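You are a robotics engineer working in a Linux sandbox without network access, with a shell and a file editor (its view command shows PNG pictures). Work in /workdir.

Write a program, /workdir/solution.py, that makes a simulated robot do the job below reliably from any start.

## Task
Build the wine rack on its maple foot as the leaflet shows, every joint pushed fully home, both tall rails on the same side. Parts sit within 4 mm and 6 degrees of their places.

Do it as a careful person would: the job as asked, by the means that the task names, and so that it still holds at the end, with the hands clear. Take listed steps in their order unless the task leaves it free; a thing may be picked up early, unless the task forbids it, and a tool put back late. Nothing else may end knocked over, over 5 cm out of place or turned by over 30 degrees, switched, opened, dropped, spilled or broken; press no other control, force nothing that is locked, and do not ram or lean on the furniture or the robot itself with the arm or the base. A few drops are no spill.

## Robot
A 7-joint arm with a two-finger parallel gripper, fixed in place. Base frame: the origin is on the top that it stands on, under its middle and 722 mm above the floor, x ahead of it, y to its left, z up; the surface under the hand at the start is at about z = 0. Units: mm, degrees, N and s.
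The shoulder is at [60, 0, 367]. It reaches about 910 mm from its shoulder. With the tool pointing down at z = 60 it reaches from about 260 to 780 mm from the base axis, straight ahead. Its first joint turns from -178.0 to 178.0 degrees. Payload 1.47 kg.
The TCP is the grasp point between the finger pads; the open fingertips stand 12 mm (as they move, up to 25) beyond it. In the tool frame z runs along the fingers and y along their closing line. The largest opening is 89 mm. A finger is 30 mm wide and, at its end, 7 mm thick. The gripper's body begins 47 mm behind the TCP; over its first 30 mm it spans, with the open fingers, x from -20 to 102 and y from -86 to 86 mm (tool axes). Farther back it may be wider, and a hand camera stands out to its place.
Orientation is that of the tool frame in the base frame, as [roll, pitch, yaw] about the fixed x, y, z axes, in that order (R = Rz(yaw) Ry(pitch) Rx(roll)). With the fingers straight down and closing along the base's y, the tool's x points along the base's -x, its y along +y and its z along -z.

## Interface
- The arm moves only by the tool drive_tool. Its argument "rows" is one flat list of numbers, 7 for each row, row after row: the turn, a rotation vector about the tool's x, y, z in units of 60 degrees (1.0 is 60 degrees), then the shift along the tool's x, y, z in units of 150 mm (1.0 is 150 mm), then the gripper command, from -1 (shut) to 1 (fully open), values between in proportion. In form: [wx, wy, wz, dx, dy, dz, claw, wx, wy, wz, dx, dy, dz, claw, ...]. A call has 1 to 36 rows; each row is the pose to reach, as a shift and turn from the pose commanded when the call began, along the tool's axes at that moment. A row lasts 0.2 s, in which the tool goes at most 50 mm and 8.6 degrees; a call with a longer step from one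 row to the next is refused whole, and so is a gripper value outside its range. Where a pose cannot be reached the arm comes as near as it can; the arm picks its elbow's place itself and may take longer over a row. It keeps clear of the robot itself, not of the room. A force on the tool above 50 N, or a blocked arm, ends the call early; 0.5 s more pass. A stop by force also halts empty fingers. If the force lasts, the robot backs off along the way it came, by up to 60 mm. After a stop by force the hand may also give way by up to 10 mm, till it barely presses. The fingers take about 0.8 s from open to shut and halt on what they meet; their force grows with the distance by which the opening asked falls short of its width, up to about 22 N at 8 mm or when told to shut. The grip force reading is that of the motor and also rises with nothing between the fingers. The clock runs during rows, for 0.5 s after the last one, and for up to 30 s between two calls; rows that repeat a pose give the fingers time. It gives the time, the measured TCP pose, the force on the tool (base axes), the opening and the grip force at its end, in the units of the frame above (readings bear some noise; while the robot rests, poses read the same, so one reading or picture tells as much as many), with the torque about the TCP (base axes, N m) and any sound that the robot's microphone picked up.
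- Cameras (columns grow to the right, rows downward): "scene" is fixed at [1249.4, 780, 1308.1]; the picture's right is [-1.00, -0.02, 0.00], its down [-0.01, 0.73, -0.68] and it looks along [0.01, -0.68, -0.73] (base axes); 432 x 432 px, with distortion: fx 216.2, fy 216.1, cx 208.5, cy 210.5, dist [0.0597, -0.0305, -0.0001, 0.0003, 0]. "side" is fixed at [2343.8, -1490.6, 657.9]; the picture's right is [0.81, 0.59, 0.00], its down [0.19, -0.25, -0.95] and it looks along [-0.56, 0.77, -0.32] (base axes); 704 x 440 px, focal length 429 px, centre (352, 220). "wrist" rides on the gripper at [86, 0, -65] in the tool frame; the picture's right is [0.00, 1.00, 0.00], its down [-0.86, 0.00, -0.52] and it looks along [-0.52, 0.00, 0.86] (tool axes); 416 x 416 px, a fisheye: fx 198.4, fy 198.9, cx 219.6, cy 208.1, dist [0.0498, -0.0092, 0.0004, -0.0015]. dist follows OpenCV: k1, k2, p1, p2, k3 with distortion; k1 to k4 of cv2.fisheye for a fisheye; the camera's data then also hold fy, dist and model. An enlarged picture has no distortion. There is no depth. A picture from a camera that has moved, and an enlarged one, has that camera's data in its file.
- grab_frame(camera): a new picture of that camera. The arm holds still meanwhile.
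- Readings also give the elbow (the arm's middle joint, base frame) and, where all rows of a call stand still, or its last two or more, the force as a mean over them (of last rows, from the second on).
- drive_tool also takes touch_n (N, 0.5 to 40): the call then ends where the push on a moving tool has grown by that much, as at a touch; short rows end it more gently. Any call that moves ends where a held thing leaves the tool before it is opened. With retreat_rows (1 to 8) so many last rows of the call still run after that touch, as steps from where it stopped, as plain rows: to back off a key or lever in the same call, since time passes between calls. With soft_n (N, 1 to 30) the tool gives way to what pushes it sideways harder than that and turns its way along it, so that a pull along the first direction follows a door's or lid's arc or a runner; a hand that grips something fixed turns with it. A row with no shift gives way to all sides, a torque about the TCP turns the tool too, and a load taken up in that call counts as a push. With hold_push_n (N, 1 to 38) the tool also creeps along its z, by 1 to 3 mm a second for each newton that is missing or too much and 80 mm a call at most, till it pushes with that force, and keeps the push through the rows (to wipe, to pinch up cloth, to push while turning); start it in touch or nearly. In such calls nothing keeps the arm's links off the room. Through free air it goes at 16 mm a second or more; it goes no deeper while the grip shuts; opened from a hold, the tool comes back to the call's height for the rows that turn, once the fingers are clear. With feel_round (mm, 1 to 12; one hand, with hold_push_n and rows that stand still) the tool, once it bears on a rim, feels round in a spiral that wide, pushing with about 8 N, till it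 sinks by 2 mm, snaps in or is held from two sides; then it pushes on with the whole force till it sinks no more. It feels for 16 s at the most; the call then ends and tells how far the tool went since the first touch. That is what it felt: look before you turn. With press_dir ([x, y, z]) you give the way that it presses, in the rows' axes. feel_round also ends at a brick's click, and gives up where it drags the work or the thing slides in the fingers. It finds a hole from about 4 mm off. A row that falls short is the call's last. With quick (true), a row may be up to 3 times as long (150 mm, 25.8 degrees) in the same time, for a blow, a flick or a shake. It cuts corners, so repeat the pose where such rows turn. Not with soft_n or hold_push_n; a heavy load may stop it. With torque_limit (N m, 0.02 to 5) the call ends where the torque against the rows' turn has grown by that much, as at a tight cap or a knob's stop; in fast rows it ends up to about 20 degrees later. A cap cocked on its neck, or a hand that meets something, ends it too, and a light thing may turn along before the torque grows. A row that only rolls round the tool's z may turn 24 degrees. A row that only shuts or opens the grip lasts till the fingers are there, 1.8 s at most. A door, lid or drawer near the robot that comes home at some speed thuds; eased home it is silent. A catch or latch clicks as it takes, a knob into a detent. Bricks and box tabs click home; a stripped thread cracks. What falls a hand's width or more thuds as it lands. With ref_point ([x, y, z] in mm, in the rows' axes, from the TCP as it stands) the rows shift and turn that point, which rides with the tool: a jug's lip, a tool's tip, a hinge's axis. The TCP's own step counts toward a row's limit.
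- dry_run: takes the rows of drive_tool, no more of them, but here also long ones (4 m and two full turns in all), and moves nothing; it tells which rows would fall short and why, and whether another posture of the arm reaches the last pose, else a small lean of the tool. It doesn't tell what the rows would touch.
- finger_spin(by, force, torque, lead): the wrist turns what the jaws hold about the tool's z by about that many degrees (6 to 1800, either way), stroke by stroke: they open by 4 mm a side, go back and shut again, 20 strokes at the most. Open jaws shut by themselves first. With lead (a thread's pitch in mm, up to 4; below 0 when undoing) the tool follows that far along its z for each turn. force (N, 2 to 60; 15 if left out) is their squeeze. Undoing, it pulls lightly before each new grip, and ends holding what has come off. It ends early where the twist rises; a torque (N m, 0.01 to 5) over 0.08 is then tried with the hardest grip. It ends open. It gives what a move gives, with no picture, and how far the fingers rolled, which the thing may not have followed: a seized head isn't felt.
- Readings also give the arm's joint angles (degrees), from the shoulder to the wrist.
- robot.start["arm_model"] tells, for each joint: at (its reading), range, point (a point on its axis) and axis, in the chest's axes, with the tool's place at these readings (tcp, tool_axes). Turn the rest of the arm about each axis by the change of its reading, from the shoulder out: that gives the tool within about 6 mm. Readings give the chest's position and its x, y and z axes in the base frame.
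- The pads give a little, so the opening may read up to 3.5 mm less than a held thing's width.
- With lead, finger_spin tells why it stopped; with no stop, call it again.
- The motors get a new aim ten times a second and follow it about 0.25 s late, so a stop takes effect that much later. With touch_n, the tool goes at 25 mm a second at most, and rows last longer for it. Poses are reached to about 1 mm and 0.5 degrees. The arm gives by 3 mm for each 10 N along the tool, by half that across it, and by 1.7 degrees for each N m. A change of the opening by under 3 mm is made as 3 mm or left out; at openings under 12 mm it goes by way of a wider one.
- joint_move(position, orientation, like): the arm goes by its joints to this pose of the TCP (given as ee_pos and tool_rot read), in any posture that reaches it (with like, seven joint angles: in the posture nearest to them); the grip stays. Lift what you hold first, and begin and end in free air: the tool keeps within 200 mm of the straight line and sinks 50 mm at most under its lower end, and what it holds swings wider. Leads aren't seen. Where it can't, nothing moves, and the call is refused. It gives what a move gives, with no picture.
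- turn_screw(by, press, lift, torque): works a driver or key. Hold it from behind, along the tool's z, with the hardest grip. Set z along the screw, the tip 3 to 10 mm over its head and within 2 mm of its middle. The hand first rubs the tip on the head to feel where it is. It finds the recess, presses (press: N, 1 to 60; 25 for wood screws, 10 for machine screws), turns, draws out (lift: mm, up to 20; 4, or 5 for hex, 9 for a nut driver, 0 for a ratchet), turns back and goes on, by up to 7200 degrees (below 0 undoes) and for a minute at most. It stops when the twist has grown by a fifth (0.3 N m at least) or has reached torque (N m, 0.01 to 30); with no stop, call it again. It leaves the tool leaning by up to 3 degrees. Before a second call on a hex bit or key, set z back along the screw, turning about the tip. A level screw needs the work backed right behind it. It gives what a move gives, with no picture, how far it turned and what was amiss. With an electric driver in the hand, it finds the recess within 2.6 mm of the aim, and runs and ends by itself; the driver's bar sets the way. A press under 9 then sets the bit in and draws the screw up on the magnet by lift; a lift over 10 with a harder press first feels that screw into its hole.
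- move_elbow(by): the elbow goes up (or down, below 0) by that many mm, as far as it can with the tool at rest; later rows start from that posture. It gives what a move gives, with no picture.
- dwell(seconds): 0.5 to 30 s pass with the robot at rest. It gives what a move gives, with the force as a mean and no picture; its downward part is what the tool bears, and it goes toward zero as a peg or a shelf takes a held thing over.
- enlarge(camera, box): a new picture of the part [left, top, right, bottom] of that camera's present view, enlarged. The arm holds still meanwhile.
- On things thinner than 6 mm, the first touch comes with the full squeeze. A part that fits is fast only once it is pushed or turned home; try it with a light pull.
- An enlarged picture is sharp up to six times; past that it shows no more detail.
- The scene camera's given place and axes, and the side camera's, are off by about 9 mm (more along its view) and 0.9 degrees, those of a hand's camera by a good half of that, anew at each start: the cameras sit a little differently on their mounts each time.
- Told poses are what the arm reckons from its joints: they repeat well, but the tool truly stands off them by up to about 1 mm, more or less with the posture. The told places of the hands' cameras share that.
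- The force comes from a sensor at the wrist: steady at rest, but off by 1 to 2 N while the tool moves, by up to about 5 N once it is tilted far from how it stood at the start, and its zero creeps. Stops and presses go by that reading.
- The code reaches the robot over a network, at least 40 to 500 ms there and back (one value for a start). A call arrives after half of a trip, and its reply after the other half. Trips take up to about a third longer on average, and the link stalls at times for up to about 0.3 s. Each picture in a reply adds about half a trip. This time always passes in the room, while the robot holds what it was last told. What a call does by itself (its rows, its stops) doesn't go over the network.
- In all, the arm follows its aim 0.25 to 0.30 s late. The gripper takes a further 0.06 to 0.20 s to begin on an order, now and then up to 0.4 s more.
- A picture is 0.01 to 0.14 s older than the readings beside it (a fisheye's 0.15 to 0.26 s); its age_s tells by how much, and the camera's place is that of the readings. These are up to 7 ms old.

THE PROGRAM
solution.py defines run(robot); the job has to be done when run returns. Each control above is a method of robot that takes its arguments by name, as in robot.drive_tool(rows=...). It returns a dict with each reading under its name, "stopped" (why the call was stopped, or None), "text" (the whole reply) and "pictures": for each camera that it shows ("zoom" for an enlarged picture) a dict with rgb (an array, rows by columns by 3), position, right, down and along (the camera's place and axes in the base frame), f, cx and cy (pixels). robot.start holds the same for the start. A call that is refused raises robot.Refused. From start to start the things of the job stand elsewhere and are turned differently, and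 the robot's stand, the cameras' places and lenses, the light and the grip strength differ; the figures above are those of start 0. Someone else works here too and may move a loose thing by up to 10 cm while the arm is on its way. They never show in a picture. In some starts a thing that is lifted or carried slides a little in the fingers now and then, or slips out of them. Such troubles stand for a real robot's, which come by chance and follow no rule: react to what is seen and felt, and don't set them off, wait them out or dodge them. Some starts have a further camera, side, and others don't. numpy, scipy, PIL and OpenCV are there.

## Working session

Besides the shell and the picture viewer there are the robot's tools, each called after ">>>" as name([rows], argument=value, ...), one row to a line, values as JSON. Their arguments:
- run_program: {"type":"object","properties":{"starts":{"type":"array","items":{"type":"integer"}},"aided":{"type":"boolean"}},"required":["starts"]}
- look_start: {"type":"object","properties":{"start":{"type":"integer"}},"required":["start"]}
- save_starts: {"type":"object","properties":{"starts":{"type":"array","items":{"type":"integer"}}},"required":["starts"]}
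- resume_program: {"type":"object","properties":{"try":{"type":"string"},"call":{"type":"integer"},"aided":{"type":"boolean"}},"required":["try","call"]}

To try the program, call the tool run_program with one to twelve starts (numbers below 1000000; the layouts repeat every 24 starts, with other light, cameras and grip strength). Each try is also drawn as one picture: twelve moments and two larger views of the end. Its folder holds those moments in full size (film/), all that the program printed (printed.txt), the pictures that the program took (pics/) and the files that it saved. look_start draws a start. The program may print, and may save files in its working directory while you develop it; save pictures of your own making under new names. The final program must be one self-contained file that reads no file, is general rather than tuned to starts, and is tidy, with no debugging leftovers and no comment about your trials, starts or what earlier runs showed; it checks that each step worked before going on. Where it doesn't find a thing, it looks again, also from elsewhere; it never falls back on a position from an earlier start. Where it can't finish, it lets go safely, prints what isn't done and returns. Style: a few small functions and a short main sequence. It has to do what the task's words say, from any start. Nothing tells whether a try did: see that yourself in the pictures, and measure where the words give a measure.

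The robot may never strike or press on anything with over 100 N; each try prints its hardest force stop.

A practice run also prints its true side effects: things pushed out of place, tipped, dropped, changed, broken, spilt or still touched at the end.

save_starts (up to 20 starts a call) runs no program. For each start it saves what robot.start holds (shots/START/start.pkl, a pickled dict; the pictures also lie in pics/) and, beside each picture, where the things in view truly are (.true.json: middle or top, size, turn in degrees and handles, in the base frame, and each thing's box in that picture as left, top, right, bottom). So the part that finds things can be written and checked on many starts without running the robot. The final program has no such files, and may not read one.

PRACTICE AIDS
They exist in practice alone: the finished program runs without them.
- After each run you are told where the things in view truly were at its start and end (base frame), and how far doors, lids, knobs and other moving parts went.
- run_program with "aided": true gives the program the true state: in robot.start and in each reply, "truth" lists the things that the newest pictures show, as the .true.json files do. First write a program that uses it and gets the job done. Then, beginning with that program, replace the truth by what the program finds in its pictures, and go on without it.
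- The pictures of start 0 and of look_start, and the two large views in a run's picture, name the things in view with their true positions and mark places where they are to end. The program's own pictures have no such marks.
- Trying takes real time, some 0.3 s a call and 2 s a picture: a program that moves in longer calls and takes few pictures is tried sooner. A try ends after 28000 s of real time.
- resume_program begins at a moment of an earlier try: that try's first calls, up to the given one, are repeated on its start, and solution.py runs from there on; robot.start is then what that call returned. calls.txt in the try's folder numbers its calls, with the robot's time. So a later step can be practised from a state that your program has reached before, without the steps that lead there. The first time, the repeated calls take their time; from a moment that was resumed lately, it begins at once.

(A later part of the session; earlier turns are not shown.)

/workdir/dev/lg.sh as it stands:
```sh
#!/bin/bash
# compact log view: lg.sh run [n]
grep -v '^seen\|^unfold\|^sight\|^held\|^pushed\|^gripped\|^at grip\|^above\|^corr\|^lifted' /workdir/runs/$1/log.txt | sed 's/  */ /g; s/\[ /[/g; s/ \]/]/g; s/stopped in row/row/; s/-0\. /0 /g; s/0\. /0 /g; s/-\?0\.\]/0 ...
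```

```bash
cd /workdir && cat dev/p4_bench.py dev/p5_survey.py
```

```text
# ---------------------------------------------------------------- the bench, and getting about over it

BOARD_TOP = 12
BOARD = box((-130, 190), (-400, 400), (-BOARD_TOP, 0))  # these five are in the frame of the foot
SHELF_EDGE = (-335, 0, 688)
HOLDERS = [box((-97, 157), (351, 385), (0, 18))] + [box((x - 11, x + 11), (y - 15, y + 15), (0, 10))
                                                    for x, y in product((-50, 110), (-195, -251, -307, -363))]
BEHIND_BOARD = [box((-500, -175), (-340, 130), (-12, 100)), box((-500, -240), (-340, 230), (-12, 260))]
UNSEEN = Shape("unseen things", FOOT.edges, [box((-130, 190), (-400, 400), (0, 165))])
TABLE = box((-1500, 1500), (-1500, 1500), (-50, 0))


class Bench:
    """The robot, and what it knows of the things in front of it."""

    def __init__(self, robot):
        self.hand = Hand(robot)
        self.eye = Eye(self.hand)
        self.foot, self.site, self.parts, self.fixtures = None, None, [], STAND + [TABLE]
        self.held, self.hold, self.in_hand, self.slots, self.parked, self.swings = None, None, None, [], [], ELBOW_UP

    def set_site(self, foot):
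        self.foot, self.site = Part(FOOT, foot), foot
        self.foot.fitted = True
        self.parts = [self.foot, Part(UNSEEN, foot)]
        self.eye.fixtures = moved_boxes(foot, [BOARD] + HOLDERS)
        self.fixtures = STAND + [TABLE] + self.eye.fixtures + moved_boxes(foot, BEHIND_BOARD)
        self.hand.arm.shelf = foot @ frame(SHELF_EDGE)

    def floor(self, at):
        """The height of the board or the table at places."""
        return BOARD_TOP * (np.abs(apply(inverse(self.site @ BOARD[0]), at)) < BOARD[1])[..., :2].all(-1)

    def others(self, *skipped):
        return [b for part in self.parts if part not in (self.held, *skipped) and part.shape is not UNSEEN for b in part.boxes]

    def obstacles(self, *skipped):
        return self.fixtures + [b for part in self.parts if part not in (self.held, *skipped) for b in part.boxes]

    @property
    def rack(self):
        return [part for part in self.parts if part.fitted]

    def loose(self, *shapes):
        return [part for part in self.parts if part.shape in shapes and not part.fitted]

    def leg_is_clear(self, start, end, ends):
        """Whether the hand and its load stay clear on a move by the joints, more widely away from the route's ends."""
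        points = np.r_[BODY_SKIN, finger_skin(round(self.hand.width))]
        if self.held:
            points = np.r_[points, apply(self.in_hand, self.held.shape.skin)]
        obstacles, span = self.obstacles(), np.abs(end - start)
        for share in np.linspace(1, 0, int(span.max() / 3) + 3, endpoint=False) if span.any() else [1]:
            joints = start + share * (end - start)
            tool = self.hand.arm.chain(joints)[2]
            margin = min(22, 2 + 0.15 * length(ends - tool[:3, 3], axis=1).min())
            if not clear(apply(tool, points), obstacles, margin) or self.hand.arm.elbow_room(joints) < 40:
                return False
        return span[0] < 75

    def detours(self, pose):
        """Poses above and round a pose, some of them leaning towards the robot or away from it."""
        tangent = unit(np.cross(Z, pose[:3, 3] - self.hand.arm.shoulder))
        yield backed(pose, 60)
        for i, (x, y, z, lean) in enumerate(np.random.default_rng(0).uniform([-1, -1, 0, -1], 1, (70, 4))):
            size = 60 + 3 * i
            turn = nudge([0, 0, 0, *tangent * lean * 25])
            yield shifted(turn @ shifted(pose, -pose[:3, 3]), pose[:3, 3] + size * np.array([x, y, 1.2 * z]))

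    def route(self, goal, swings):
        """Poses and postures that lead to the goal: straight there, or the shortest clear way through detours."""
        arm, here = self.hand.arm, self.hand.pose
        stops, ends = [(here, self.hand.joints), (goal, arm.posture(goal, swings))], np.array([here[:3, 3], goal[:3, 3]])

        @lru_cache(maxsize=None)
        def passable(a, b):
            return self.leg_is_clear(stops[a][1], stops[b][1], ends)
        if stops[1][1] is None or not passable(1, 1):
            return None
        if passable(0, 1):
            return stops[1:]
        for pose in [*self.detours(here), *self.detours(goal)]:
            if (joints := arm.posture(pose, swings)) is not None and self.leg_is_clear(joints, joints, ends):
                stops.append((pose, joints))
        places = np.array([[*pose[:3, 3], *3 * joints] for pose, joints in stops])
        costs = length(places[:, None] - places, axis=2) + 150
        while (before := dijkstra(costs, indices=0, return_predecessors=True)[1])[1] >= 0:
            path = [1]
            while path[0]:
                path.insert(0, before[path[0]])
            blocked = next((leg for leg in zip(path, path[1:]) if not passable(*leg)), None)
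            if not blocked:
                return [stops[i] for i in path[1:]]
            costs[blocked] = np.inf
        return None

    def travel(self, *goals):
        """Goes to the first of the goals that there is a clear way to, with the elbow up if that can be done."""
        for swings, goal in product((ELBOW_UP, ELBOW_FREE), goals):
            stops = self.route(goal, swings)
            if stops and all(self.hand.swing(joints, pose) for pose, joints in stops):
                return
        raise Trouble("there is no clear way")

    def viewpoints(self, target, distance, turns=(0, 45, -45, 90, -90), pitches=(16, 0, -16, -32)):
        """Tool poses from which the camera has the target in free view."""
        bearing = heading(target - self.hand.arm.shoulder)
        for pitch, turn in product(pitches, turns):
            pose = downward([0, 0, 0], bearing + turn, pitch)
            yield shifted(pose, target - apply(pose, self.eye.place[:3, 3] + distance * unit(np.array([-0.28, 0, 1]))))


def sight_foot(bench, view, area):
    """The foot as a view shows it, with its x away from the robot, and the support for the less certain of its bars."""
    def support(pose):
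        return min(refine(RUNNER, pose @ frame(y * Y), [view], np.zeros(6), (1,))[1] for y in (-BAR_Y, BAR_Y))
    guesses = [pose for lift in (-8, 0, 8) for pose, score in by_edges(FOOT, [view], area, BOARD_TOP + lift, 3) if score > 0.3]
    pose = max((refine(FOOT, pose, [view], [8, 8, 8, 0.5, 0.5, 3])[0] for pose in guesses), key=support, default=area[0])
    return pose @ frame(yaw=180 * ((pose[:3, 3] - bench.hand.arm.shoulder) @ pose[:3, 0] < 0)), support(pose)


def find_foot(bench):
    """Looks round from where the hand is, turning only the wrist."""
    hand, first = bench.hand, bench.hand.joints
    for spin in (0, 80, 160, 240):
        joints = first - np.r_[np.zeros(6), np.sign(first[6]) * spin]
        if spin:
            hand.swing(joints)
        view = bench.eye.wide()
        pose, support = sight_foot(bench, view, around(view.camera[:3, 3], 480))
        log("foot", spin, pose[:3, 3], support)  # DEBUG
        if support > 0.7:
            return frame([*pose[:2, 3], BOARD_TOP], heading(pose[:3, 0]))
    raise Trouble("the foot is not to be seen")


def unfolding(bench, turns):
    """Postures that swing and turn the elbow out from under the shelf, stand the upper arm up and line up the joints."""
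    arm, now, front = bench.hand.arm, bench.hand.joints, heading(bench.site[:3, 0])
    points, axes, tool = arm.chain(now)
    idle = np.linalg.svd(np.c_[np.cross(axes, tool[:3, 3] - points), axes].T)[2][-1]

    def postures(swing, lift, turn):
        swung, bend = now + swing * idle, np.array([0, 0, 0, -1, 0, 1, 0])
        turned = np.r_[np.clip(swung[0] + turn, front - 165, 165), swung[1:]]
        return np.array([now, swung + lift * bend, turned + lift * bend, turned + 15 * bend,
                         [turned[0], 0, front - turned[0], 103, 0, 77, now[6]], [front, 12, 0, 103, 0, 65, 0]])

    def danger(joints):
        tool = arm.chain(joints)[2]
        rooms = (arm.elbow_room(joints), (inverse(arm.shelf) @ tool)[0, 3] / 2 + 20, tool[2, 3] - 235)
        return np.exp(-np.array(rooms) / 10).sum()

    def cost(path):
        dangers = [danger(joints) for a, b in zip(path, path[1:]) for joints in np.linspace(a, b, 6)]
        return sum(dangers) + np.abs(path[2] - now).sum() / 3000
    return min((postures(*way) for way in product((0, 25, -25), (0, 6), turns)), key=cost)[1:]


def unfold(bench):
    hand = bench.hand
    for turns in ((0, 15, -15, 30, -30, 45, 60, 75), (0, 15, -15), (0,)):
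        if all(np.abs(joints - hand.joints).max() < 1 or hand.swing(joints) for joints in unfolding(bench, turns)):
            return
    raise Trouble("the arm cannot unfold")


def calibrate(bench):
    """Finds how the camera sits on the hand, and the foot's exact place, from several views of the foot."""
    guess, eye, sightings = bench.foot.pose, bench.eye, []
    for turn, x, y in ((-80, 40, 0), (0, 0, -60), (80, 60, -20), (0, 60, 40)):
        yaw = heading(guess[:3, 3] - bench.hand.arm.shoulder) + turn
        bench.travel(*(downward(apply(guess, [x + out, y, 205]), yaw) for out in (0, 40, 80)))
        view = eye.wide()
        pose = sight_foot(bench, view, around(guess[:3, 3], 130))[0]
        views = [eye.close(apply(pose, [[-115, y, 26], [115, y, 26]])) for y in (-BAR_Y, BAR_Y)]
        pose, support = refine(FOOT, pose, views, [3, 3, 3, 1, 1, 1], (2, 1, 1))
        log("sighting", between(guess, pose), support)  # DEBUG
        if support > 0.85:
            sightings.append((view.camera, inverse(view.camera) @ pose))
    if len(sightings) < 3:
        raise Trouble("the foot could not be measured")

    def foot(x):
        return guess @ frame([x[6], x[7], 0], x[8])

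    def misfit(x):
        gaps = [between(foot(x), camera @ nudge(x[:6]) @ seen) * [1, 1, 1, 2, 2, 4] for camera, seen in sightings]
        return np.r_[np.ravel(gaps), x[:3] / 20, x[3:6] / 3]
    fit = least_squares(misfit, np.zeros(9))
    log("mount", fit.x[:6], "foot", foot(fit.x)[:3, 3], heading(foot(fit.x)[:3, 0]), "worst", np.abs(fit.fun).max())  # DEBUG
    eye.mount = nudge(fit.x[:6])
    bench.set_site(foot(fit.x))


# ---------------------------------------------------------------- finding the loose parts

KIT = {TALL: 2, LOW: 2, RUNNER: 2, POST: 4, FINIAL: 4}
STATIONS = ((30, -280), (30, -100), (100, 100), (100, 280), (-60, 200), (60, 380), (-120, 330))
SEARCHED = box((-290, 310), (-470, 480), (0, 0))
RED, GLOSSY_RED, WALNUT = (0.0, 0.5), (0.0, 0.7), (0.48, 0.78)


def lying(shape, at, yaw):
    """A turned part on its side, with its middle above a place on the ground and its top towards yaw."""
    return frame(at + Z * shape.radius, yaw, pitch=90) @ frame(-Z * shape.height / 2)


def best_fit(shape, poses, views, others=(), play=0.0):
    """The best of several guesses at a resting part's pose, refined, and its support. play is the doubt in its height."""
    def slack(pose):
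        if not shape.turned:
            return [4, 4, play, 0, play / 3, 2]
        return [4, 4, play, 0, 0, 0] if pose[2, 2] > 0.9 else [0.5 + play, 4, 4, 15, 2, 0]
    return max((refine(shape, pose, views, slack(pose), (7, 5, 3, 2, 1, 1), others, Z * shape.height / 2) for pose in poses),
               key=lambda fit: fit[1])


def finials_in(bench, views, area, others, hue, count, play=0.0):
    """Sightings of finials, upright or lying; near the board's edge they may be on it or off it."""
    ground, sightings = level_grid(area, 0), []
    ground[..., 2] = bench.floor(ground)
    for at in by_colour(views, ground, (13,), hue, others, count):
        spots = [np.r_[at[:2], z] for z in set(bench.floor(skin([around(at, 8)], 16)))]
        poses = [frame(spot) for spot in spots] + [lying(FINIAL, *way) for way in product(spots, range(0, 360, 30))]
        sightings.append((FINIAL, *best_fit(FINIAL, poses, views, others, play)))
    return sightings


def missing(bench, shape):
    return KIT[shape] - sum(part.shape is shape for part in bench.parts)


def admit(bench, sightings, least):
    """Adds the best supported sightings that do not lie inside a known part."""
    for shape, pose, support in sorted(sightings, key=lambda sighting: -sighting[2]):
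        core = apply(pose, np.outer([-0.5, -0.25, 0, 0.25, 0.5], X * shape.skin[:, 0].max()) + Z * shape.height * 0.7)
        if support > least and missing(bench, shape) and clear(core, bench.others(), 2):
            bench.parts.append(Part(shape, pose))
            log("seen", shape.name, between(bench.site, pose), pose[:3, 3], support)  # DEBUG


def identify(bench, views):
    """Finds the parts that are not known yet in the views."""
    area, board = moved_boxes(bench.site, [SEARCHED, BOARD])
    for base in (BOARD_TOP, 0):
        admit(bench, [(shape, *best_fit(shape, [pose], views, bench.others())) for shape in (TALL, LOW, RUNNER)
                      if missing(bench, shape) for pose, _ in by_edges(shape, views, area, base, 5)], 0.62)
    if missing(bench, POST):
        places = by_colour(views, level_grid(board, BOARD_TOP + 2), (70, 95, 120, 140), WALNUT, bench.others(), 6)
        admit(bench, [(POST, *best_fit(POST, [frame(at)], views, bench.others())) for at in places], 0.6)
    admit(bench, finials_in(bench, views, area, bench.others(), RED, 6), 0.5)


def survey(bench):
    """Looks over the board from several sides, and forgets where the loose parts were before."""
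    views = []
    for x, y in STATIONS:
        bench.travel(*bench.viewpoints(apply(bench.site, [x, y, 0]), 340))
        if bench.hand.claw < 1:
            bench.hand.grip(89)
        views.append(bench.eye.wide())
    save(bench, 'survey', views=views)  # DEBUG
    bench.parts = bench.rack
    identify(bench, views)
```

```bash
cd /workdir && cat dev/p6_handling.py
```

```text
# ---------------------------------------------------------------- planning grips

BACKS, LIFT, LEAN = (55, 35), 22, 16
ENTRY = {RUNNER: 40, POST: 16, FINIAL: 14}  # how far above its seat a part begins to engage
HOVER = {TALL: 85, LOW: 85, RUNNER: 65, POST: 40, FINIAL: 40}
RACK = box((-150, 150), (-175, 175), (0, 200))
FINISHED = Shape("rack", FOOT.edges, [box((-114, 114), (-146, 146), (0, 180)), box((-70, 70), (-157, 157), (0, 192))])

Hold = namedtuple("Hold", "tools grip width")  # tool poses that hold a part alike; the tool in its frame; its width there
Access = namedtuple("Access", "tool opening back entry")  # how the hand gets to a part or to the part's goal


class Slot:
    """A place in the rack, given by points on the parts in other slots."""

    def __init__(self, shape, *anchors):
        self.shape, self.anchors, self.part, self.setbacks = shape, anchors, None, 0

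    @property
    def seat(self):
        points = [apply(slot.part.pose, point) for slot, point in self.anchors]
        return frame(np.mean(points, 0), heading(points[-1] - points[0]))


def leaflet(foot):
    """The slots in the order of the leaflet's steps. The tall rails go on the side away from the robot."""
    base = Slot(FOOT)
    base.part = foot
    sides, ends = ((TALL, RAIL_X), (LOW, -RAIL_X)), (-BAR_Y, BAR_Y)
    lower = [Slot(shape, *((base, [x, y, 0]) for y in ends)) for shape, x in sides]
    posts = [Slot(POST, (base, [x, y, 10])) for x in (POST_X, -POST_X) for y in ends]
    runners = [Slot(RUNNER, *((base, [x, y, STOREY]) for x in (-POST_X, POST_X))) for y in ends]
    upper = [Slot(shape, *((runner, [x, 0, 0]) for runner in runners)) for shape, x in sides]
    finials = [Slot(FINIAL, (runner, [x, 0, 26])) for x in (POST_X, -POST_X) for runner in runners]
    return [*lower, *posts, *runners, *upper, *finials]


def entries(shape):
    """Ways into a seat, as poses relative to it. A rail leans, dips one edge into its notches, is brought up
    against their walls and straightens there; the other parts are led in by their chamfers."""
    if shape in ENTRY:
        return [[frame(Z * (ENTRY[shape] + 5))]]

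    def leaning(side, roll, gap, depth):
        return frame([0, side * 6.3, 26], roll=-side * roll) @ frame([0, -side * (6 + gap), -13 - depth])
    stages = [(LEAN, 4, 2), *np.linspace((LEAN, -1, 2), (0, -2, 2.5), 9), (0, -2, 5), (0, 0.3, 8)]
    return [[raised(leaning(side, *stages[0]), 22)] + [leaning(side, *stage) for stage in stages] for side in (1, -1)]


def pinch(x, low, pitch=0, roll=0):
    """The tool in a part's frame: it closes along y at x, with the lowest corner of its pads at the height low."""
    tool = frame(roll=roll) @ downward([0, 0, 0], 0, pitch)
    spot = apply(tool, [-np.clip(pitch / 3, -7, 7), 0, PAD_REACH - 8])
    corners = apply(tool, [[side * PAD_HALF, 0, PAD_REACH] for side in (-1, 1)])
    return shifted(tool, [x - spot[0], -spot[1], low - corners[:, 2].min()])


def side_pinch(radius, low, pitch):
    """A pinch from the side of a turned part, with the pads just short of the ground that the part lies on."""
    tilt = np.radians(abs(pitch))
    return pinch(np.sign(pitch) * (radius - 2.5 - 22 * np.cos(tilt) - 8 * np.sin(tilt)), low, pitch)


def level(grip):
    """The grip as it is once the pads have turned the part square to them."""
    square = frame(roll=np.degrees(np.arcsin(grip[2, 1]))) @ grip
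    return shifted(square, -Y * square[1, 3])


def grips(part):
    """Ways to hold a part, the best first, each with the width that the fingers have to span."""
    shape = part.shape
    if not part.upright:
        return [(side_pinch(shape.radius, 70 if shape is POST else 3.5, pitch), 2 * shape.radius)
                for pitch in (70, 80, 90, -70, -80, -90, 60, -60)]
    if shape is POST:
        return [(pinch(0, 115, pitch), 10) for pitch in (0, -15, 15, -30, 30, -45, 45)]
    if shape is FINIAL:
        return [(pinch(x, low, pitch), 24) for (x, low), pitch in product(
            ((0, 3), (6, 3), (-6, 3), (0, 14.5)), (0, -10, 15, -20, 25, -30, 35, 45))]
    if shape is RUNNER:
        return [(pinch(x, low, pitch), 24) for low, x, pitch in product((4, 14), (0, 25, -25), (0, -15, 15, -30, 30))]
    middles = product((0, 6, -6, 11, -11), (36, 28), ((0, 0), (0, 15), (0, -15), (0, 35), (-42, 35)))
    crests = product((0, 6, -6, 11, -11, 16.5, -16.5, 19, -19), (20, 14), ((42, 0), (-42, 0), (-42, 32)))
    return [(pinch(x, shape.height - deep, pitch, roll), 12 + max(abs(roll) - 10, 0) * 0.6)
            for roll, deep, (x, pitch) in [*middles, *crests]]


def twins(bench, shape, pose, grip):
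    """The tool poses at which a grip holds a part alike, those that turn the wrist least first."""
    bearing = heading(pose[:3, 3] - bench.hand.arm.shoulder)
    tools = [pose @ frame(yaw=yaw) @ grip for yaw in range(0, 360, 15 if shape.turned else 180)]
    return sorted(tools, key=lambda tool: abs(wrap(heading(tool[:3, 1]) + 90 - bearing)) + 500 * abs(tool[2, 1]) * shape.turned)


def firm_holds(bench, part):
    for grip, width in grips(part):
        yield Hold(twins(bench, part.shape, part.pose, grip), level(grip), width)


def tipping_holds(bench, part):
    """Holds with which a lying finial can be stood on the board. The pads reach a little below its base."""
    for pitch in (60, 50, 65):
        grip = side_pinch(FINIAL.radius, -2, pitch)
        yield Hold([part.pose @ grip], grip, 24)


def rough_holds(bench, part):
    """Holds that will do to move a part aside: a lying finial can be pinched from any side for that."""
    if part.upright or part.shape is not FINIAL:
        yield from firm_holds(bench, part)
        return
    ground = frame(part.middle - Z * FINIAL.radius)
    for low, pitch in product((3, 7), (0, -10, -20, -25, -30, 15, 30)):
        for tool in twins(bench, FINIAL, ground, pinch(0, low, pitch)):
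            yield Hold([tool], inverse(part.pose) @ tool, 33)


def room_for(bench, part, width, poses):
    """The widest of some openings with which the hand is free at all the poses, if the arm reaches them."""
    obstacles = bench.obstacles(part)

    def free(points, margin):
        return all(clear(apply(pose, points), obstacles, margin) for pose in poses)
    opening = free(BODY_SKIN, 7) and next((w for w in round(width) + np.array([16, 10, 6]) if free(finger_skin(w), 2)), 0)
    return opening if opening and all(bench.hand.arm.posture(pose, bench.swings) is not None for pose in poses) else 0


def lift_off(tool, back):
    return [raised(tool, LIFT), raised(backed(tool, back - LIFT), LIFT)]


def way_in(bench, part, hold):
    """How the hand can take a part with a hold, or None."""
    for back, tool in product(BACKS, hold.tools):
        if opening := room_for(bench, part, hold.width, [tool, backed(tool, back), *lift_off(tool, back)]):
            return Access(tool, opening, back, None)
    return None


def way_out(bench, part, hold, goals, ways):
    """How the hand can bring a part to one of the goals by one of the ways, and leave it there, or None."""
    for goal in goals:
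        for back, tool in product(BACKS, twins(bench, part.shape, goal, hold.grip)):
            poses = [tool, raised(tool, HOVER[part.shape]), backed(tool, back)]
            if opening := room_for(bench, part, hold.width, poses):
                for entry in ways:
                    if room_for(bench, part, hold.width, [tool @ inverse(hold.grip) @ pose @ hold.grip for pose in entry[:2]]):
                        return Access(tool, opening, back, entry)
    return None


def plans(bench, part, holds, goals, ways):
    """The holds with which a part can be brought to one of the goals, each with its way in and out."""
    for hold in holds:
        taking = way_in(bench, part, hold)
        leaving = taking and way_out(bench, part, hold, goals, ways)
        if leaving and bench.route(backed(taking.tool, taking.back), ELBOW_FREE):
            yield part, hold, taking, leaving


def free_spots(bench, part, upright):
    """Poses in which a part can rest on the board, away from the rack and from where it is; the best first."""
    shape, shoulder, spots = part.shape, bench.hand.arm.shoulder, []
    holders = moved_boxes(bench.site, HOLDERS)
    obstacles = bench.others(None if upright == part.upright else part) + moved_boxes(bench.foot.pose, [RACK])
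    yaws = (0, 90) if not shape.turned else (0,) if upright else (0, 45, -45, 90, -90)
    for x, y, yaw in product(range(-30, 121, 30), range(-335, 340, 14), yaws):
        at = apply(bench.site, [x, y, 0])
        spot = bench.site @ frame([x, y, 0], yaw) if upright else lying(shape, at, heading(at - shoulder) + yaw)
        points = apply(spot, shape.skin)
        if bench.floor(points).all() and clear(points, holders, 30 if shape.turned else 5):
            room = clearance(points, obstacles, 60)
            spots += [(abs(length((at - shoulder)[:2]) - 450) / 10 + abs(yaw) / 20 - room, spot)] * int(room > 12)
    return [spot for _, spot in sorted(spots, key=lambda scored: scored[0])[:20]]


def plans_aside(bench, part):
    """Plans that put a part down at a free spot, standing a finial up if that can be done."""
    if part.shape is FINIAL and not part.upright:
        spots = [raised(spot, 5) for spot in free_spots(bench, part, True)]
        yield from plans(bench, part, tipping_holds(bench, part), spots, [[]])
    yield from plans(bench, part, rough_holds(bench, part), free_spots(bench, part, part.upright), [[]])


def plans_to_fit(bench, slot):
    strays = [b for part in bench.loose(*KIT) if part.shape is not slot.shape for b in part.boxes]
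    if clear(apply(slot.seat, slot.shape.skin), strays, 1):
        for part in sorted(bench.loose(slot.shape), key=lambda part: length(part.middle - apply(bench.site, 200 * X))):
            yield from plans(bench, part, firm_holds(bench, part), [slot.seat], entries(slot.shape))


def plans_to_clear(bench, slot):
    """Plans that move a wanted part to a handier place, or else a part that is close to it or to its seat."""
    crowded = moved_boxes(slot.seat, slot.shape.boxes) + [b for part in bench.loose(slot.shape) for b in part.boxes]
    gaps = {part: clearance(apply(part.pose, part.shape.skin), crowded, 90) for part in bench.loose(*KIT)}
    for part in sorted(gaps, key=lambda part: gaps[part] + 20 * sum(length(part.middle - at) < 30 for at in bench.parked)):
        if gaps[part] < 90:
            yield from plans_aside(bench, part)


def plans_ahead(bench, slot):
    """Plans that move those finials away, before the posts go in, which the finished rack would shut in."""
    for part in bench.loose(FINIAL) if slot.shape is POST else ():
        later = copy(bench)
        later.parts = [part, Part(FINISHED, bench.foot.pose)]
        if not any(way_in(later, part, hold) for hold in rough_holds(later, part)):
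            yield from plans_aside(bench, part)
```

```bash
cd /workdir && cat dev/p7_work.py dev/p9_debug.py
```

```text
# ---------------------------------------------------------------- taking a part and fitting it

SEARCH = ((0, 0), (0, 0), (-2, 0), (2, 0), (0, 2), (0, -2))


def features(part):
    """Groups of points that enlarged pictures of a part should take in."""
    points = part.shape.skin
    if part.shape.turned or (part.shape is RUNNER and part.fitted):
        return [apply(part.pose, points)]
    along = points[:, int(part.shape is FOOT)]
    return [apply(part.pose, points[side * along > 0.55 * along.max()]) for side in (-1, 1)]


def look_at(bench, *parts):
    bench.hand.rest()
    return [bench.eye.close(points) for part in parts for points in features(part)]


def inspect(bench, part):
    """Measures a loose part from where the hand is. Tells whether it is near to how it was thought to be."""
    shape, before, views, others = part.shape, part.pose, look_at(bench, part), bench.others(part)
    save(bench, "inspect", views=views, part=part)  # DEBUG
    pose, support = best_fit(shape, [before], views, others, play=1.5)
    if shape is FINIAL and (support < 0.8 or not part.upright):
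        for _, other, better in finials_in(bench, views, around(part.middle, 30), others, GLOSSY_RED, 1, play=1.5):
            pose, support = (other, better) if better > support + 0.05 else (pose, support)
    log("inspect", shape.name, between(before, pose), support)  # DEBUG
    if support < 0.62:
        raise Trouble(f"a {shape.name} is not where it was")
    part.pose = pose
    return length(pose[:3, 3] - before[:3, 3]) < 6 and pose[:3, 2] @ before[:3, 2] > 0.985


def check_grip(bench):
    if bench.hand.width < 5:
        part, bench.held = bench.held, None
        bench.parts.remove(part)
        raise Trouble(f"a {part.shape.name} is not in the fingers")


def take(bench, part, hold, taking):
    """Takes a part and lifts it. Tells whether it did, or whether a close look calls for another plan."""
    hand, on_part = bench.hand, inverse(part.pose) @ taking.tool
    hand.grip(taking.opening)
    bench.travel(backed(taking.tool, taking.back))
    if not inspect(bench, part):
        return False
    tool = part.pose @ on_part
    hand.move(backed(tool, taking.back - 5))
    if hand.move(tool, touch_n=6):
        hand.move(backed(tool, taking.back))
        raise Trouble(f"the fingers met something on their way to a {part.shape.name}")
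    idle, (lifted, withdrawn) = hand.force, lift_off(tool, taking.back)
    hand.grip(0)
    log("gripped", hand.width, hand.state["finger_force"], hand.force - idle)  # DEBUG
    hand.move(lifted, pace=8)
    log("lifted", hand.width, hand.force - idle, hand.state["stopped"], hand.state["time"])  # DEBUG
    if length(hand.force - idle) > 6:
        hand.move(tool, pace=8)
        hand.grip(taking.opening)
        hand.move(backed(tool, taking.back))
        raise Trouble(f"a {part.shape.name} is caught where it stands")
    bench.held, bench.in_hand, bench.hold = part, inverse(hold.grip), hold
    hand.move(withdrawn, pace=12)
    check_grip(bench)
    return True


def measure_load(bench, views):
    """Finds how the held part sits in the fingers; it may have slid down or turned between the pads."""
    part, flat = bench.held, 0.3 * (not bench.held.shape.turned)
    pivot = apply(inverse(bench.in_hand), [0, 0, PAD_REACH - 10])
    pose, support = refine(part.shape, part.pose, views, [1, 1, 1, 0.2, 0.1, flat], pivot=pivot)
    slid = max((refine(part.shape, raised(part.pose, -drop), views, [2, 1, 3, 0.2, 3, flat], pivot=pivot)
                for drop in (0, 4, 8, 12)), key=lambda fit: fit[1])
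    log("in hand", between(part.pose, pose), support, between(part.pose, slid[0]), slid[1], bench.hand.width)  # DEBUG
    if slid[1] > support + 0.1:
        pose, support = slid
    if support < 0.55:
        raise Trouble(f"a {part.shape.name} does not sit in the fingers as it should")
    part.pose, bench.in_hand = pose, inverse(bench.hand.pose) @ pose


def measure_supports(bench, supports, views):
    """Finds what the held part is to sit on; the rest of the rack goes with that."""
    seen = {}
    for below in supports:
        pose, support = refine(below.shape, below.pose, views, [1.5, 1.5, 0.7, 0.1, 0.1, 0.5], (5, 3, 2, 1, 1),
                               bench.others(below) + bench.held.boxes)
        log("support", below.shape.name, between(below.pose, pose), support)  # DEBUG
        if support > 0.7:
            seen[below] = pose
    if not seen:
        raise Trouble("the rack is not where it was")
    drift = np.mean([pose[:3, 3] - below.pose[:3, 3] for below, pose in seen.items()], 0) * [1, 1, 0]
    for part in bench.rack:
        part.pose = seen.get(part, shifted(part.pose, drift))


def measure(bench, slot):
    """Measures the held part and its seat in the same pictures. Gives the seat, turned as the part is."""
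    check_grip(bench)
    part, supports = bench.held, list({anchor.part: None for anchor, _ in slot.anchors})
    part.pose = bench.hand.pose @ bench.in_hand
    views = look_at(bench, part, *supports)
    save(bench, "measure", views=views, part=part, supports=supports)  # DEBUG
    measure_load(bench, views)
    measure_supports(bench, supports, views)
    turn = wrap(heading(part.pose[:3, 0]) - heading(slot.seat[:3, 0]))
    return slot.seat @ frame(yaw=turn if part.shape.turned else 180 * round(turn / 180))


def lower_into(bench, seat, entry):
    """Lowers the held part into a seat and pushes it home, or draws it out again. Tells whether it is home."""
    hand, grip = bench.hand, inverse(bench.in_hand)
    goal, above = seat @ grip, seat @ entry[0] @ grip
    hand.move(above, pace=15)
    if entry[1:]:
        hand.move(*(seat @ pose @ grip for pose in entry[1:]), touch_n=14)
        log("entered", between(hand.aim, hand.pose), hand.force, str(hand.state["stopped"])[:18])  # DEBUG
    hand.move(raised(goal, -5), touch_n=9)
    gap = hand.pose[2, 3] - goal[2, 3]
    log("down", gap, between(goal, hand.pose), hand.force, hand.width, str(hand.state["stopped"])[:18])  # DEBUG
    if gap > 2:
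        hand.move(raised(hand.aim, above[2, 3] - hand.aim[2, 3]), pace=8)
        return False
    hand.move(raised(goal, -10), touch_n=12)
    log("pushed", hand.pose[2, 3] - goal[2, 3], hand.force)  # DEBUG
    hand.move(goal)
    return True


def insert(bench, slot, leaving):
    bench.travel(hover := raised(leaving.tool, HOVER[slot.shape]))
    for shift in SEARCH:
        seat = measure(bench, slot)
        if lower_into(bench, seat @ frame([*shift, 0]), leaving.entry):
            return
        bench.hand.move(hover, pace=15)
    raise Trouble(f"a {slot.shape.name} does not go in")


def release(bench, leaving):
    hand, part = bench.hand, bench.held
    part.pose, bench.held = hand.pose @ bench.in_hand, None
    hand.grip(leaving.opening)
    hand.move(backed(hand.aim, leaving.back), pace=20)


def verify(bench, slot, part):
    """Looks whether a part sits in its slot. One that stands proud stays loose, to be fitted again."""
    seat = frame(slot.seat[:3, 3], heading(part.pose[:3, 0]))
    views = look_at(bench, part)
    save(bench, "verify", views=views, part=part)  # DEBUG
    slack = [1, 1, 2, 0.5, 1, 0.5 * (not part.shape.turned)]
    fits = [refine(part.shape, raised(seat, proud), views, slack, others=bench.others(part)) for proud in (0, 5, 10)]
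    pose, support = max(fits, key=lambda fit: fit[1] + 0.1 * (fit is fits[0]))
    log("verify", between(seat, pose), support, [fit[1] for fit in fits])  # DEBUG
    if support < 0.6:
        raise Trouble(f"a {part.shape.name} is not in its place")
    if np.abs(apply(pose, part.shape.skin) - apply(seat, part.shape.skin)).max() < 3:
        part.pose, part.fitted, slot.part = seat, True, part
    else:
        part.pose, slot.setbacks = pose, slot.setbacks + 1


def set_down(bench, leaving):
    """Puts the held part down at a free spot, by touch."""
    hand, part = bench.hand, bench.held
    bench.travel(raised(leaving.tool, HOVER[part.shape]))
    check_grip(bench)
    hand.move(raised(leaving.tool, 30), pace=15)
    hand.move(raised(leaving.tool, -3), touch_n=4)
    log("set down", between(leaving.tool, hand.pose), hand.force)  # DEBUG
    release(bench, leaving)
    bench.parked.append(part.middle)


def choose(bench, slot):
    """The plan to follow next, and whether it fills the slot. After setbacks it turns to other grips."""
    for planner, bench.swings in product((plans_ahead, plans_to_fit, plans_to_clear), (ELBOW_UP, ELBOW_FREE)):
        if found := list(islice(planner(bench, slot), slot.setbacks // 2 + 1)):
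            return found[-1], planner is plans_to_fit
    raise Trouble(f"no {slot.shape.name} is to be had")


def advance(bench, slot):
    """Fits a part into a slot, or else makes room for that."""
    save(bench, "fit")  # DEBUG
    (part, hold, taking, leaving), fitting = choose(bench, slot)
    log("=====" if fitting else "-----", part.shape.name, part.middle, part.upright, between(frame(roll=180), inverse(part.pose) @ taking.tool), *taking[1:3], *leaving[1:3], bench.hand.state["time"])  # DEBUG
    if not take(bench, part, hold, taking):
        return
    if fitting:
        insert(bench, slot, leaving)
        release(bench, leaving)
        verify(bench, slot, part)
    else:
        set_down(bench, leaving)
        survey(bench)


def empty_hand(bench):
    """Puts down what the hand still holds."""
    if bench.held:
        part = bench.held
        leaving = way_out(bench, part, bench.hold._replace(grip=inverse(bench.in_hand)), free_spots(bench, part, part.upright), [[]])
        if not leaving:
            raise Trouble(f"there is no place to put down a {part.shape.name}")
        set_down(bench, leaving)


def build(bench):
    """Fills the slots in their order. After any trouble it frees the hand and looks at everything anew."""
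    in_doubt = True
    while (slot := next((slot for slot in bench.slots if not slot.part), None)) and slot.setbacks < 8 and len(bench.parked) < 12:
        try:
            if in_doubt:
                empty_hand(bench)
                survey(bench)
            in_doubt = False
            advance(bench, slot)
        except Trouble as trouble:
            print("Trying again:", trouble)
            log("TROUBLE", trouble, bench.hand.state["time"], bench.hand.state["stopped"])  # DEBUG
            in_doubt, slot.setbacks = True, slot.setbacks + 1


import pickle as _pk, io as _io  # DEBUG
np.set_printoptions(precision=2, suppress=True, linewidth=220)  # DEBUG
def log(*a):  # DEBUG
    with open("log.txt", "a") as f: print(*[round(x, 2) if isinstance(x, float) else x for x in a], file=f)  # DEBUG
_G = dict(TALL=TALL, LOW=LOW, RUNNER=RUNNER, FOOT=FOOT, POST=POST, FINIAL=FINIAL, UNSEEN=UNSEEN, Part=Part, Slot=Slot, View=View, Hold=Hold, Access=Access)  # DEBUG
class _P(_pk.Pickler):  # DEBUG
    def persistent_id(s, o): return next((k for k, v in _G.items() if v is o), None)  # DEBUG
class _U(_pk.Unpickler):  # DEBUG
    def persistent_load(s, k): return _G[k]  # DEBUG
_view, _count = Eye.view, [-1]  # DEBUG
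def _counted(self, picture):  # DEBUG
    v = _view(self, picture); v.n = _count[0]; _count[0] += 1; v.tool = self.hand.pose; v.told = told_pose(picture); return v  # DEBUG
Eye.view = _counted  # DEBUG
def save(b, tag, **more):  # DEBUG
    if "views" in more: more["views"] = [{**vars(v), "image": None} for v in more["views"]]  # DEBUG
    d = dict(bench={k: v for k, v in vars(b).items() if k not in ("hand", "eye")}, mount=b.eye.mount, place=b.eye.place, aim=b.hand.aim, claw=b.hand.claw, shelf=b.hand.arm.shelf, more=more)  # DEBUG
    with open(f"{b.hand.state['time']:06.1f}_{tag}.pkl", "wb") as f: _P(f).dump(d)  # DEBUG
def load(robot, path):  # DEBUG
    d = _U(open(path, "rb")).load(); robot.start["pictures"] = robot.grab_frame(camera="wrist")["pictures"]; b = Bench(robot)  # DEBUG
    vars(b).update(d["bench"]); b.eye.mount, b.eye.place, b.hand.aim, b.hand.claw, b.hand.arm.shelf = d["mount"], d["place"], d["aim"], d["claw"], d["shelf"]  # DEBUG
    b.eye.fixtures = moved_boxes(b.site, [BOARD] + HOLDERS)  # DEBUG
    return b, d["more"]  # DEBUG
```

```bash
cd /workdir && ls runs | tail -12; dev/lg.sh 044_start1 25 170; echo; dev/lg.sh 044_start5 200 150 | grep -A1 -B3 'TROUBLE\|REFUSED' | head -60
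```

```text
041_start2
041_start5
041_start7
041_start8
042_start2
043_start5
044_start0
044_start1
044_start10
044_start13
044_start2
044_start5
TROUBLE there is no clear way 619.1 None
REFUSED 2 [149. 22. -88. 168. 40 24. -83.] [138. 46. -96. 146. 31. 75. -97.]
REFUSED 1 [149. 22. -88. 168. 40 24. -83.] [143. 34. -92. 157. 35. 50 -90]
REFUSED 0 [149. 22. -88. 168. 40 24. -83.] [146. 28. -90 162. 38. 37. -86.]
TROUBLE there is no clear way 619.1 None
REFUSED 2 [149. 22. -88. 168. 40 24. -83.] [138. 46. -96. 146. 31. 75. -97.]
REFUSED 1 [149. 22. -88. 168. 40 24. -83.] [143. 34. -92. 157. 35. 50 -90]
REFUSED 0 [149. 22. -88. 168. 40 24. -83.] [146. 28. -90 162. 38. 37. -86.]
TROUBLE there is no clear way 619.1 None
REFUSED 2 [149. 22. -88. 168. 40 24. -83.] [138. 46. -96. 146. 31. 75. -97.]
REFUSED 1 [149. 22. -88. 168. 40 24. -83.] [143. 34. -92. 157. 35. 50 -90]
REFUSED 0 [149. 22. -88. 168. 40 24. -83.] [146. 28. -90 162. 38. 37. -86.]
TROUBLE there is no clear way 619.1 None
REFUSED 2 [149. 22. -88. 168. 40 24. -83.] [138. 46. -96. 146. 31. 75. -97.]
REFUSED 1 [149. 22. -88. 168. 40 24. -83.] [143. 34. -92. 157. 35. 50 -90]
REFUSED 0 [149. 22. -88. 168. 40 24. -83.] [146. 28. -90 162. 38. 37. -86.]
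TROUBLE there is no clear way 619.1 None
REFUSED 2 [149. 22. -88. 168. 40 24. -83.] [138. 46. -96. 146. 31. 75. -97.]
REFUSED 1 [149. 22. -88. 168. 40 24. -83.] [143. 34. -92. 157. 35. 50 -90]
REFUSED 0 [149. 22. -88. 168. 40 24. -83.] [146. 28. -90 162. 38. 37. -86.]
TROUBLE there is no clear way 619.1 None
REFUSED 2 [149. 22. -88. 168. 40 24. -83.] [138. 46. -96. 146. 31. 75. -97.]
REFUSED 1 [149. 22. -88. 168. 40 24. -83.] [143. 34. -92. 157. 35. 50 -90]
REFUSED 0 [149. 22. -88. 168. 40 24. -83.] [146. 28. -90 162. 38. 37. -86.]
TROUBLE there is no clear way 619.1 None

verify [-0.44 0.41 0.14 -0.01 0.34 0.02] 0.97 [0.9657534246575342, 0.9452054794520548, 0.46745562130177515]
===== runner [295.77 235.27 25.] True [0 0 -28.5 0 0 0] 40 55 40 55 293.5
inspect runner [-0.3 -0.27 -0.29 0 0.17 0.06] 0.98
REFUSED 2 [48. 7. 5. 129. 2. 66. 6.] [125. 47. -104. 134. 38. 89. -50]
REFUSED 1 [83. 25. -47. 132. 18. 76. -20] [125. 47. -104. 134. 38. 89. -50]
REFUSED 0 [103. 33. -73. 133. 26. 82. -32.] [125. 47. -104. 134. 38. 89. -50]
TROUBLE there is no clear way 319.2 None
set down [0.36 0.26 0.6 0 -0.1 0.01] [-1. -1. 2.4]
--
verify [0.07 0.58 -0.26 -0.03 0.01 0] 0.95 [0.9464285714285714, 0.5, 0.27941176470588236]
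===== finial [312.23 430.3 27.] True [0.28 -0.48 -30.55 7.85 13.6 -59.64] 40 55 40 55 561.0
inspect finial [0.35 -0.7 -0.12 0 0 0] 0.95
REFUSED 2 [67. 18. 5. 108. 1. 62. 11.] [140 48. -107. 137. 36. 83. 127.]
REFUSED 1 [102. 32. -49. 123. 16. 72. 71.] [140 48. -107. 137. 36. 83. 127.]
REFUSED 0 [102. 32. -49. 123. 16. 72. 71.] [121. 40 -78. 130 26. 77. 99.]
TROUBLE there is no clear way 592.6 None
set down [0.14 0.47 0.71 0.07 0.1 0.11] [-0.3 -1. 0.8]
===== finial [315.76 343.07 27.] True [0.28 -0.48 -30.55 7.85 13.6 -59.64] 40 55 40 55 633.1
inspect finial [0.23 -0.91 -0.14 0 0 0] 0.95
REFUSED 2 [72. 16. 3. 111. 5. 61. 13.] [140 48. -107. 137. 36. 83. 127.]
REFUSED 1 [107. 33. -53. 124. 21. 72. 69.] [140 48. -107. 137. 36. 83. 127.]
REFUSED 0 [107. 33. -53. 124. 21. 72. 69.] [123. 41. -80 130 28. 78. 98.]
TROUBLE there is no clear way 666.3 None
set down [0.69 1.03 0.34 0.05 -0.2 -0.18] [-0.4 -0.9 0.7]
===== finial [315.5 342.18 27.] True [-0.31 0.54 -31.15 -10.47 -18.13 -59.37] 40 55 30 55 704.4
inspect finial [0.24 -0.36 -0.2 0 0 0] 0.94
REFUSED 2 [69. 28. 2. 109. 6. 73. 8.] [127. 47. -104. 132. 41. 94. -18.]
REFUSED 1 [95. 35. -48. 121. 21. 82. -3.] [127. 47. -104. 132. 41. 94. -18.]
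REFUSED 0 [110 38. -74. 127. 29. 86. -8.] [127. 47. -104. 132. 41. 94. -18.]
TROUBLE there is no clear way 736.8 None
set down [0.58 0.12 0.16 -0.23 0.1 0.2] [-1.4 1.4 0.2]
===== finial [315.23 342.47 27.] True [-0.31 0.54 -31.15 -10.47 -18.13 -59.37] 40 55 30 55 776.1
inspect finial [-0.31 -0.99 -0.44 0 0 0] 0.95
REFUSED 2 [68. 28. 2. 109. 6. 72. 8.] [127. 47. -104. 132. 41. 94. -18.]
REFUSED 1 [95. 35. -47. 121. 21. 82. -3.] [127. 47. -104. 132. 41. 94. -18.]
REFUSED 0 [110 38. -74. 127. 29. 86. -8.] [127. 47. -104. 132. 41. 94. -18.]
TROUBLE there is no clear way 809.5 None
set down [0.79 -0.01 0.62 0.14 0 0.1] [-1.5 1.4 0.6]
===== finial [315.58 343.31 27.] True [-0.31 0.54 -31.54 13.08 22.66 -59.01] 40 55 40 55 847.6
inspect finial [0.36 -0.41 -0.07 0 0 0] 0.94
REFUSED 2 [144. 14. -102. 131. 6. 79. 155.] [138. 50 -112. 152. 27. 74. 116.]
REFUSED 1 [144. 14. -102. 131. 6. 79. 155.] [141. 32. -107. 141. 16. 77. 135.]
REFUSED 1 [143. 30 -108. 142. 15. 76. 137.] [138. 50 -112. 152. 27. 74. 116.]
REFUSED 0 [143. 30 -108. 142. 15. 76. 137.] [141. 40 -110 147. 21. 75. 127.]
TROUBLE there is no clear way 881.1 None
REFUSED 2 [143. 30 -108. 142. 15. 76. 137.] [76. 12. 0 120 3. 46. 14.]
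REFUSED 1 [143. 30 -108. 142. 15. 76. 137.] [109. 21. -54. 131. 9. 61. 76.]
set down [0.57 -0.21 0.87 0 -0.2 0.01] [-0.3 -1.8 1.1]
===== finial [315.4 343.52 27.] True [-0.31 0.54 -31.54 13.08 22.66 -59.01] 40 55 40 55 924.4
inspect finial [0.41 -0.36 -0.09 0 0 0] 0.94
REFUSED 2 [143. 14. -102. 131. 6. 79. 154.] [138. 50 -112. 152. 27. 74. 116.]
REFUSED 1 [143. 14. -102. 131. 6. 79. 154.] [141. 32. -107. 141. 17. 77. 135.]
REFUSED 1 [142. 30 -108. 142. 15. 76. 137.] [138. 50 -112. 152. 27. 74. 116.]
REFUSED 0 [142. 30 -108. 142. 15. 76. 137.] [140 40 -110 147. 21. 75. 126.]
TROUBLE there is no clear way 958.9 None
REFUSED 2 [142. 30 -108. 142. 15. 76. 137.] [76. 12. 0 120 3. 46. 14.]
set down [0.27 0.17 0.4 -0.1 0 0.01] [-0.5 -1.9 1.3]
```

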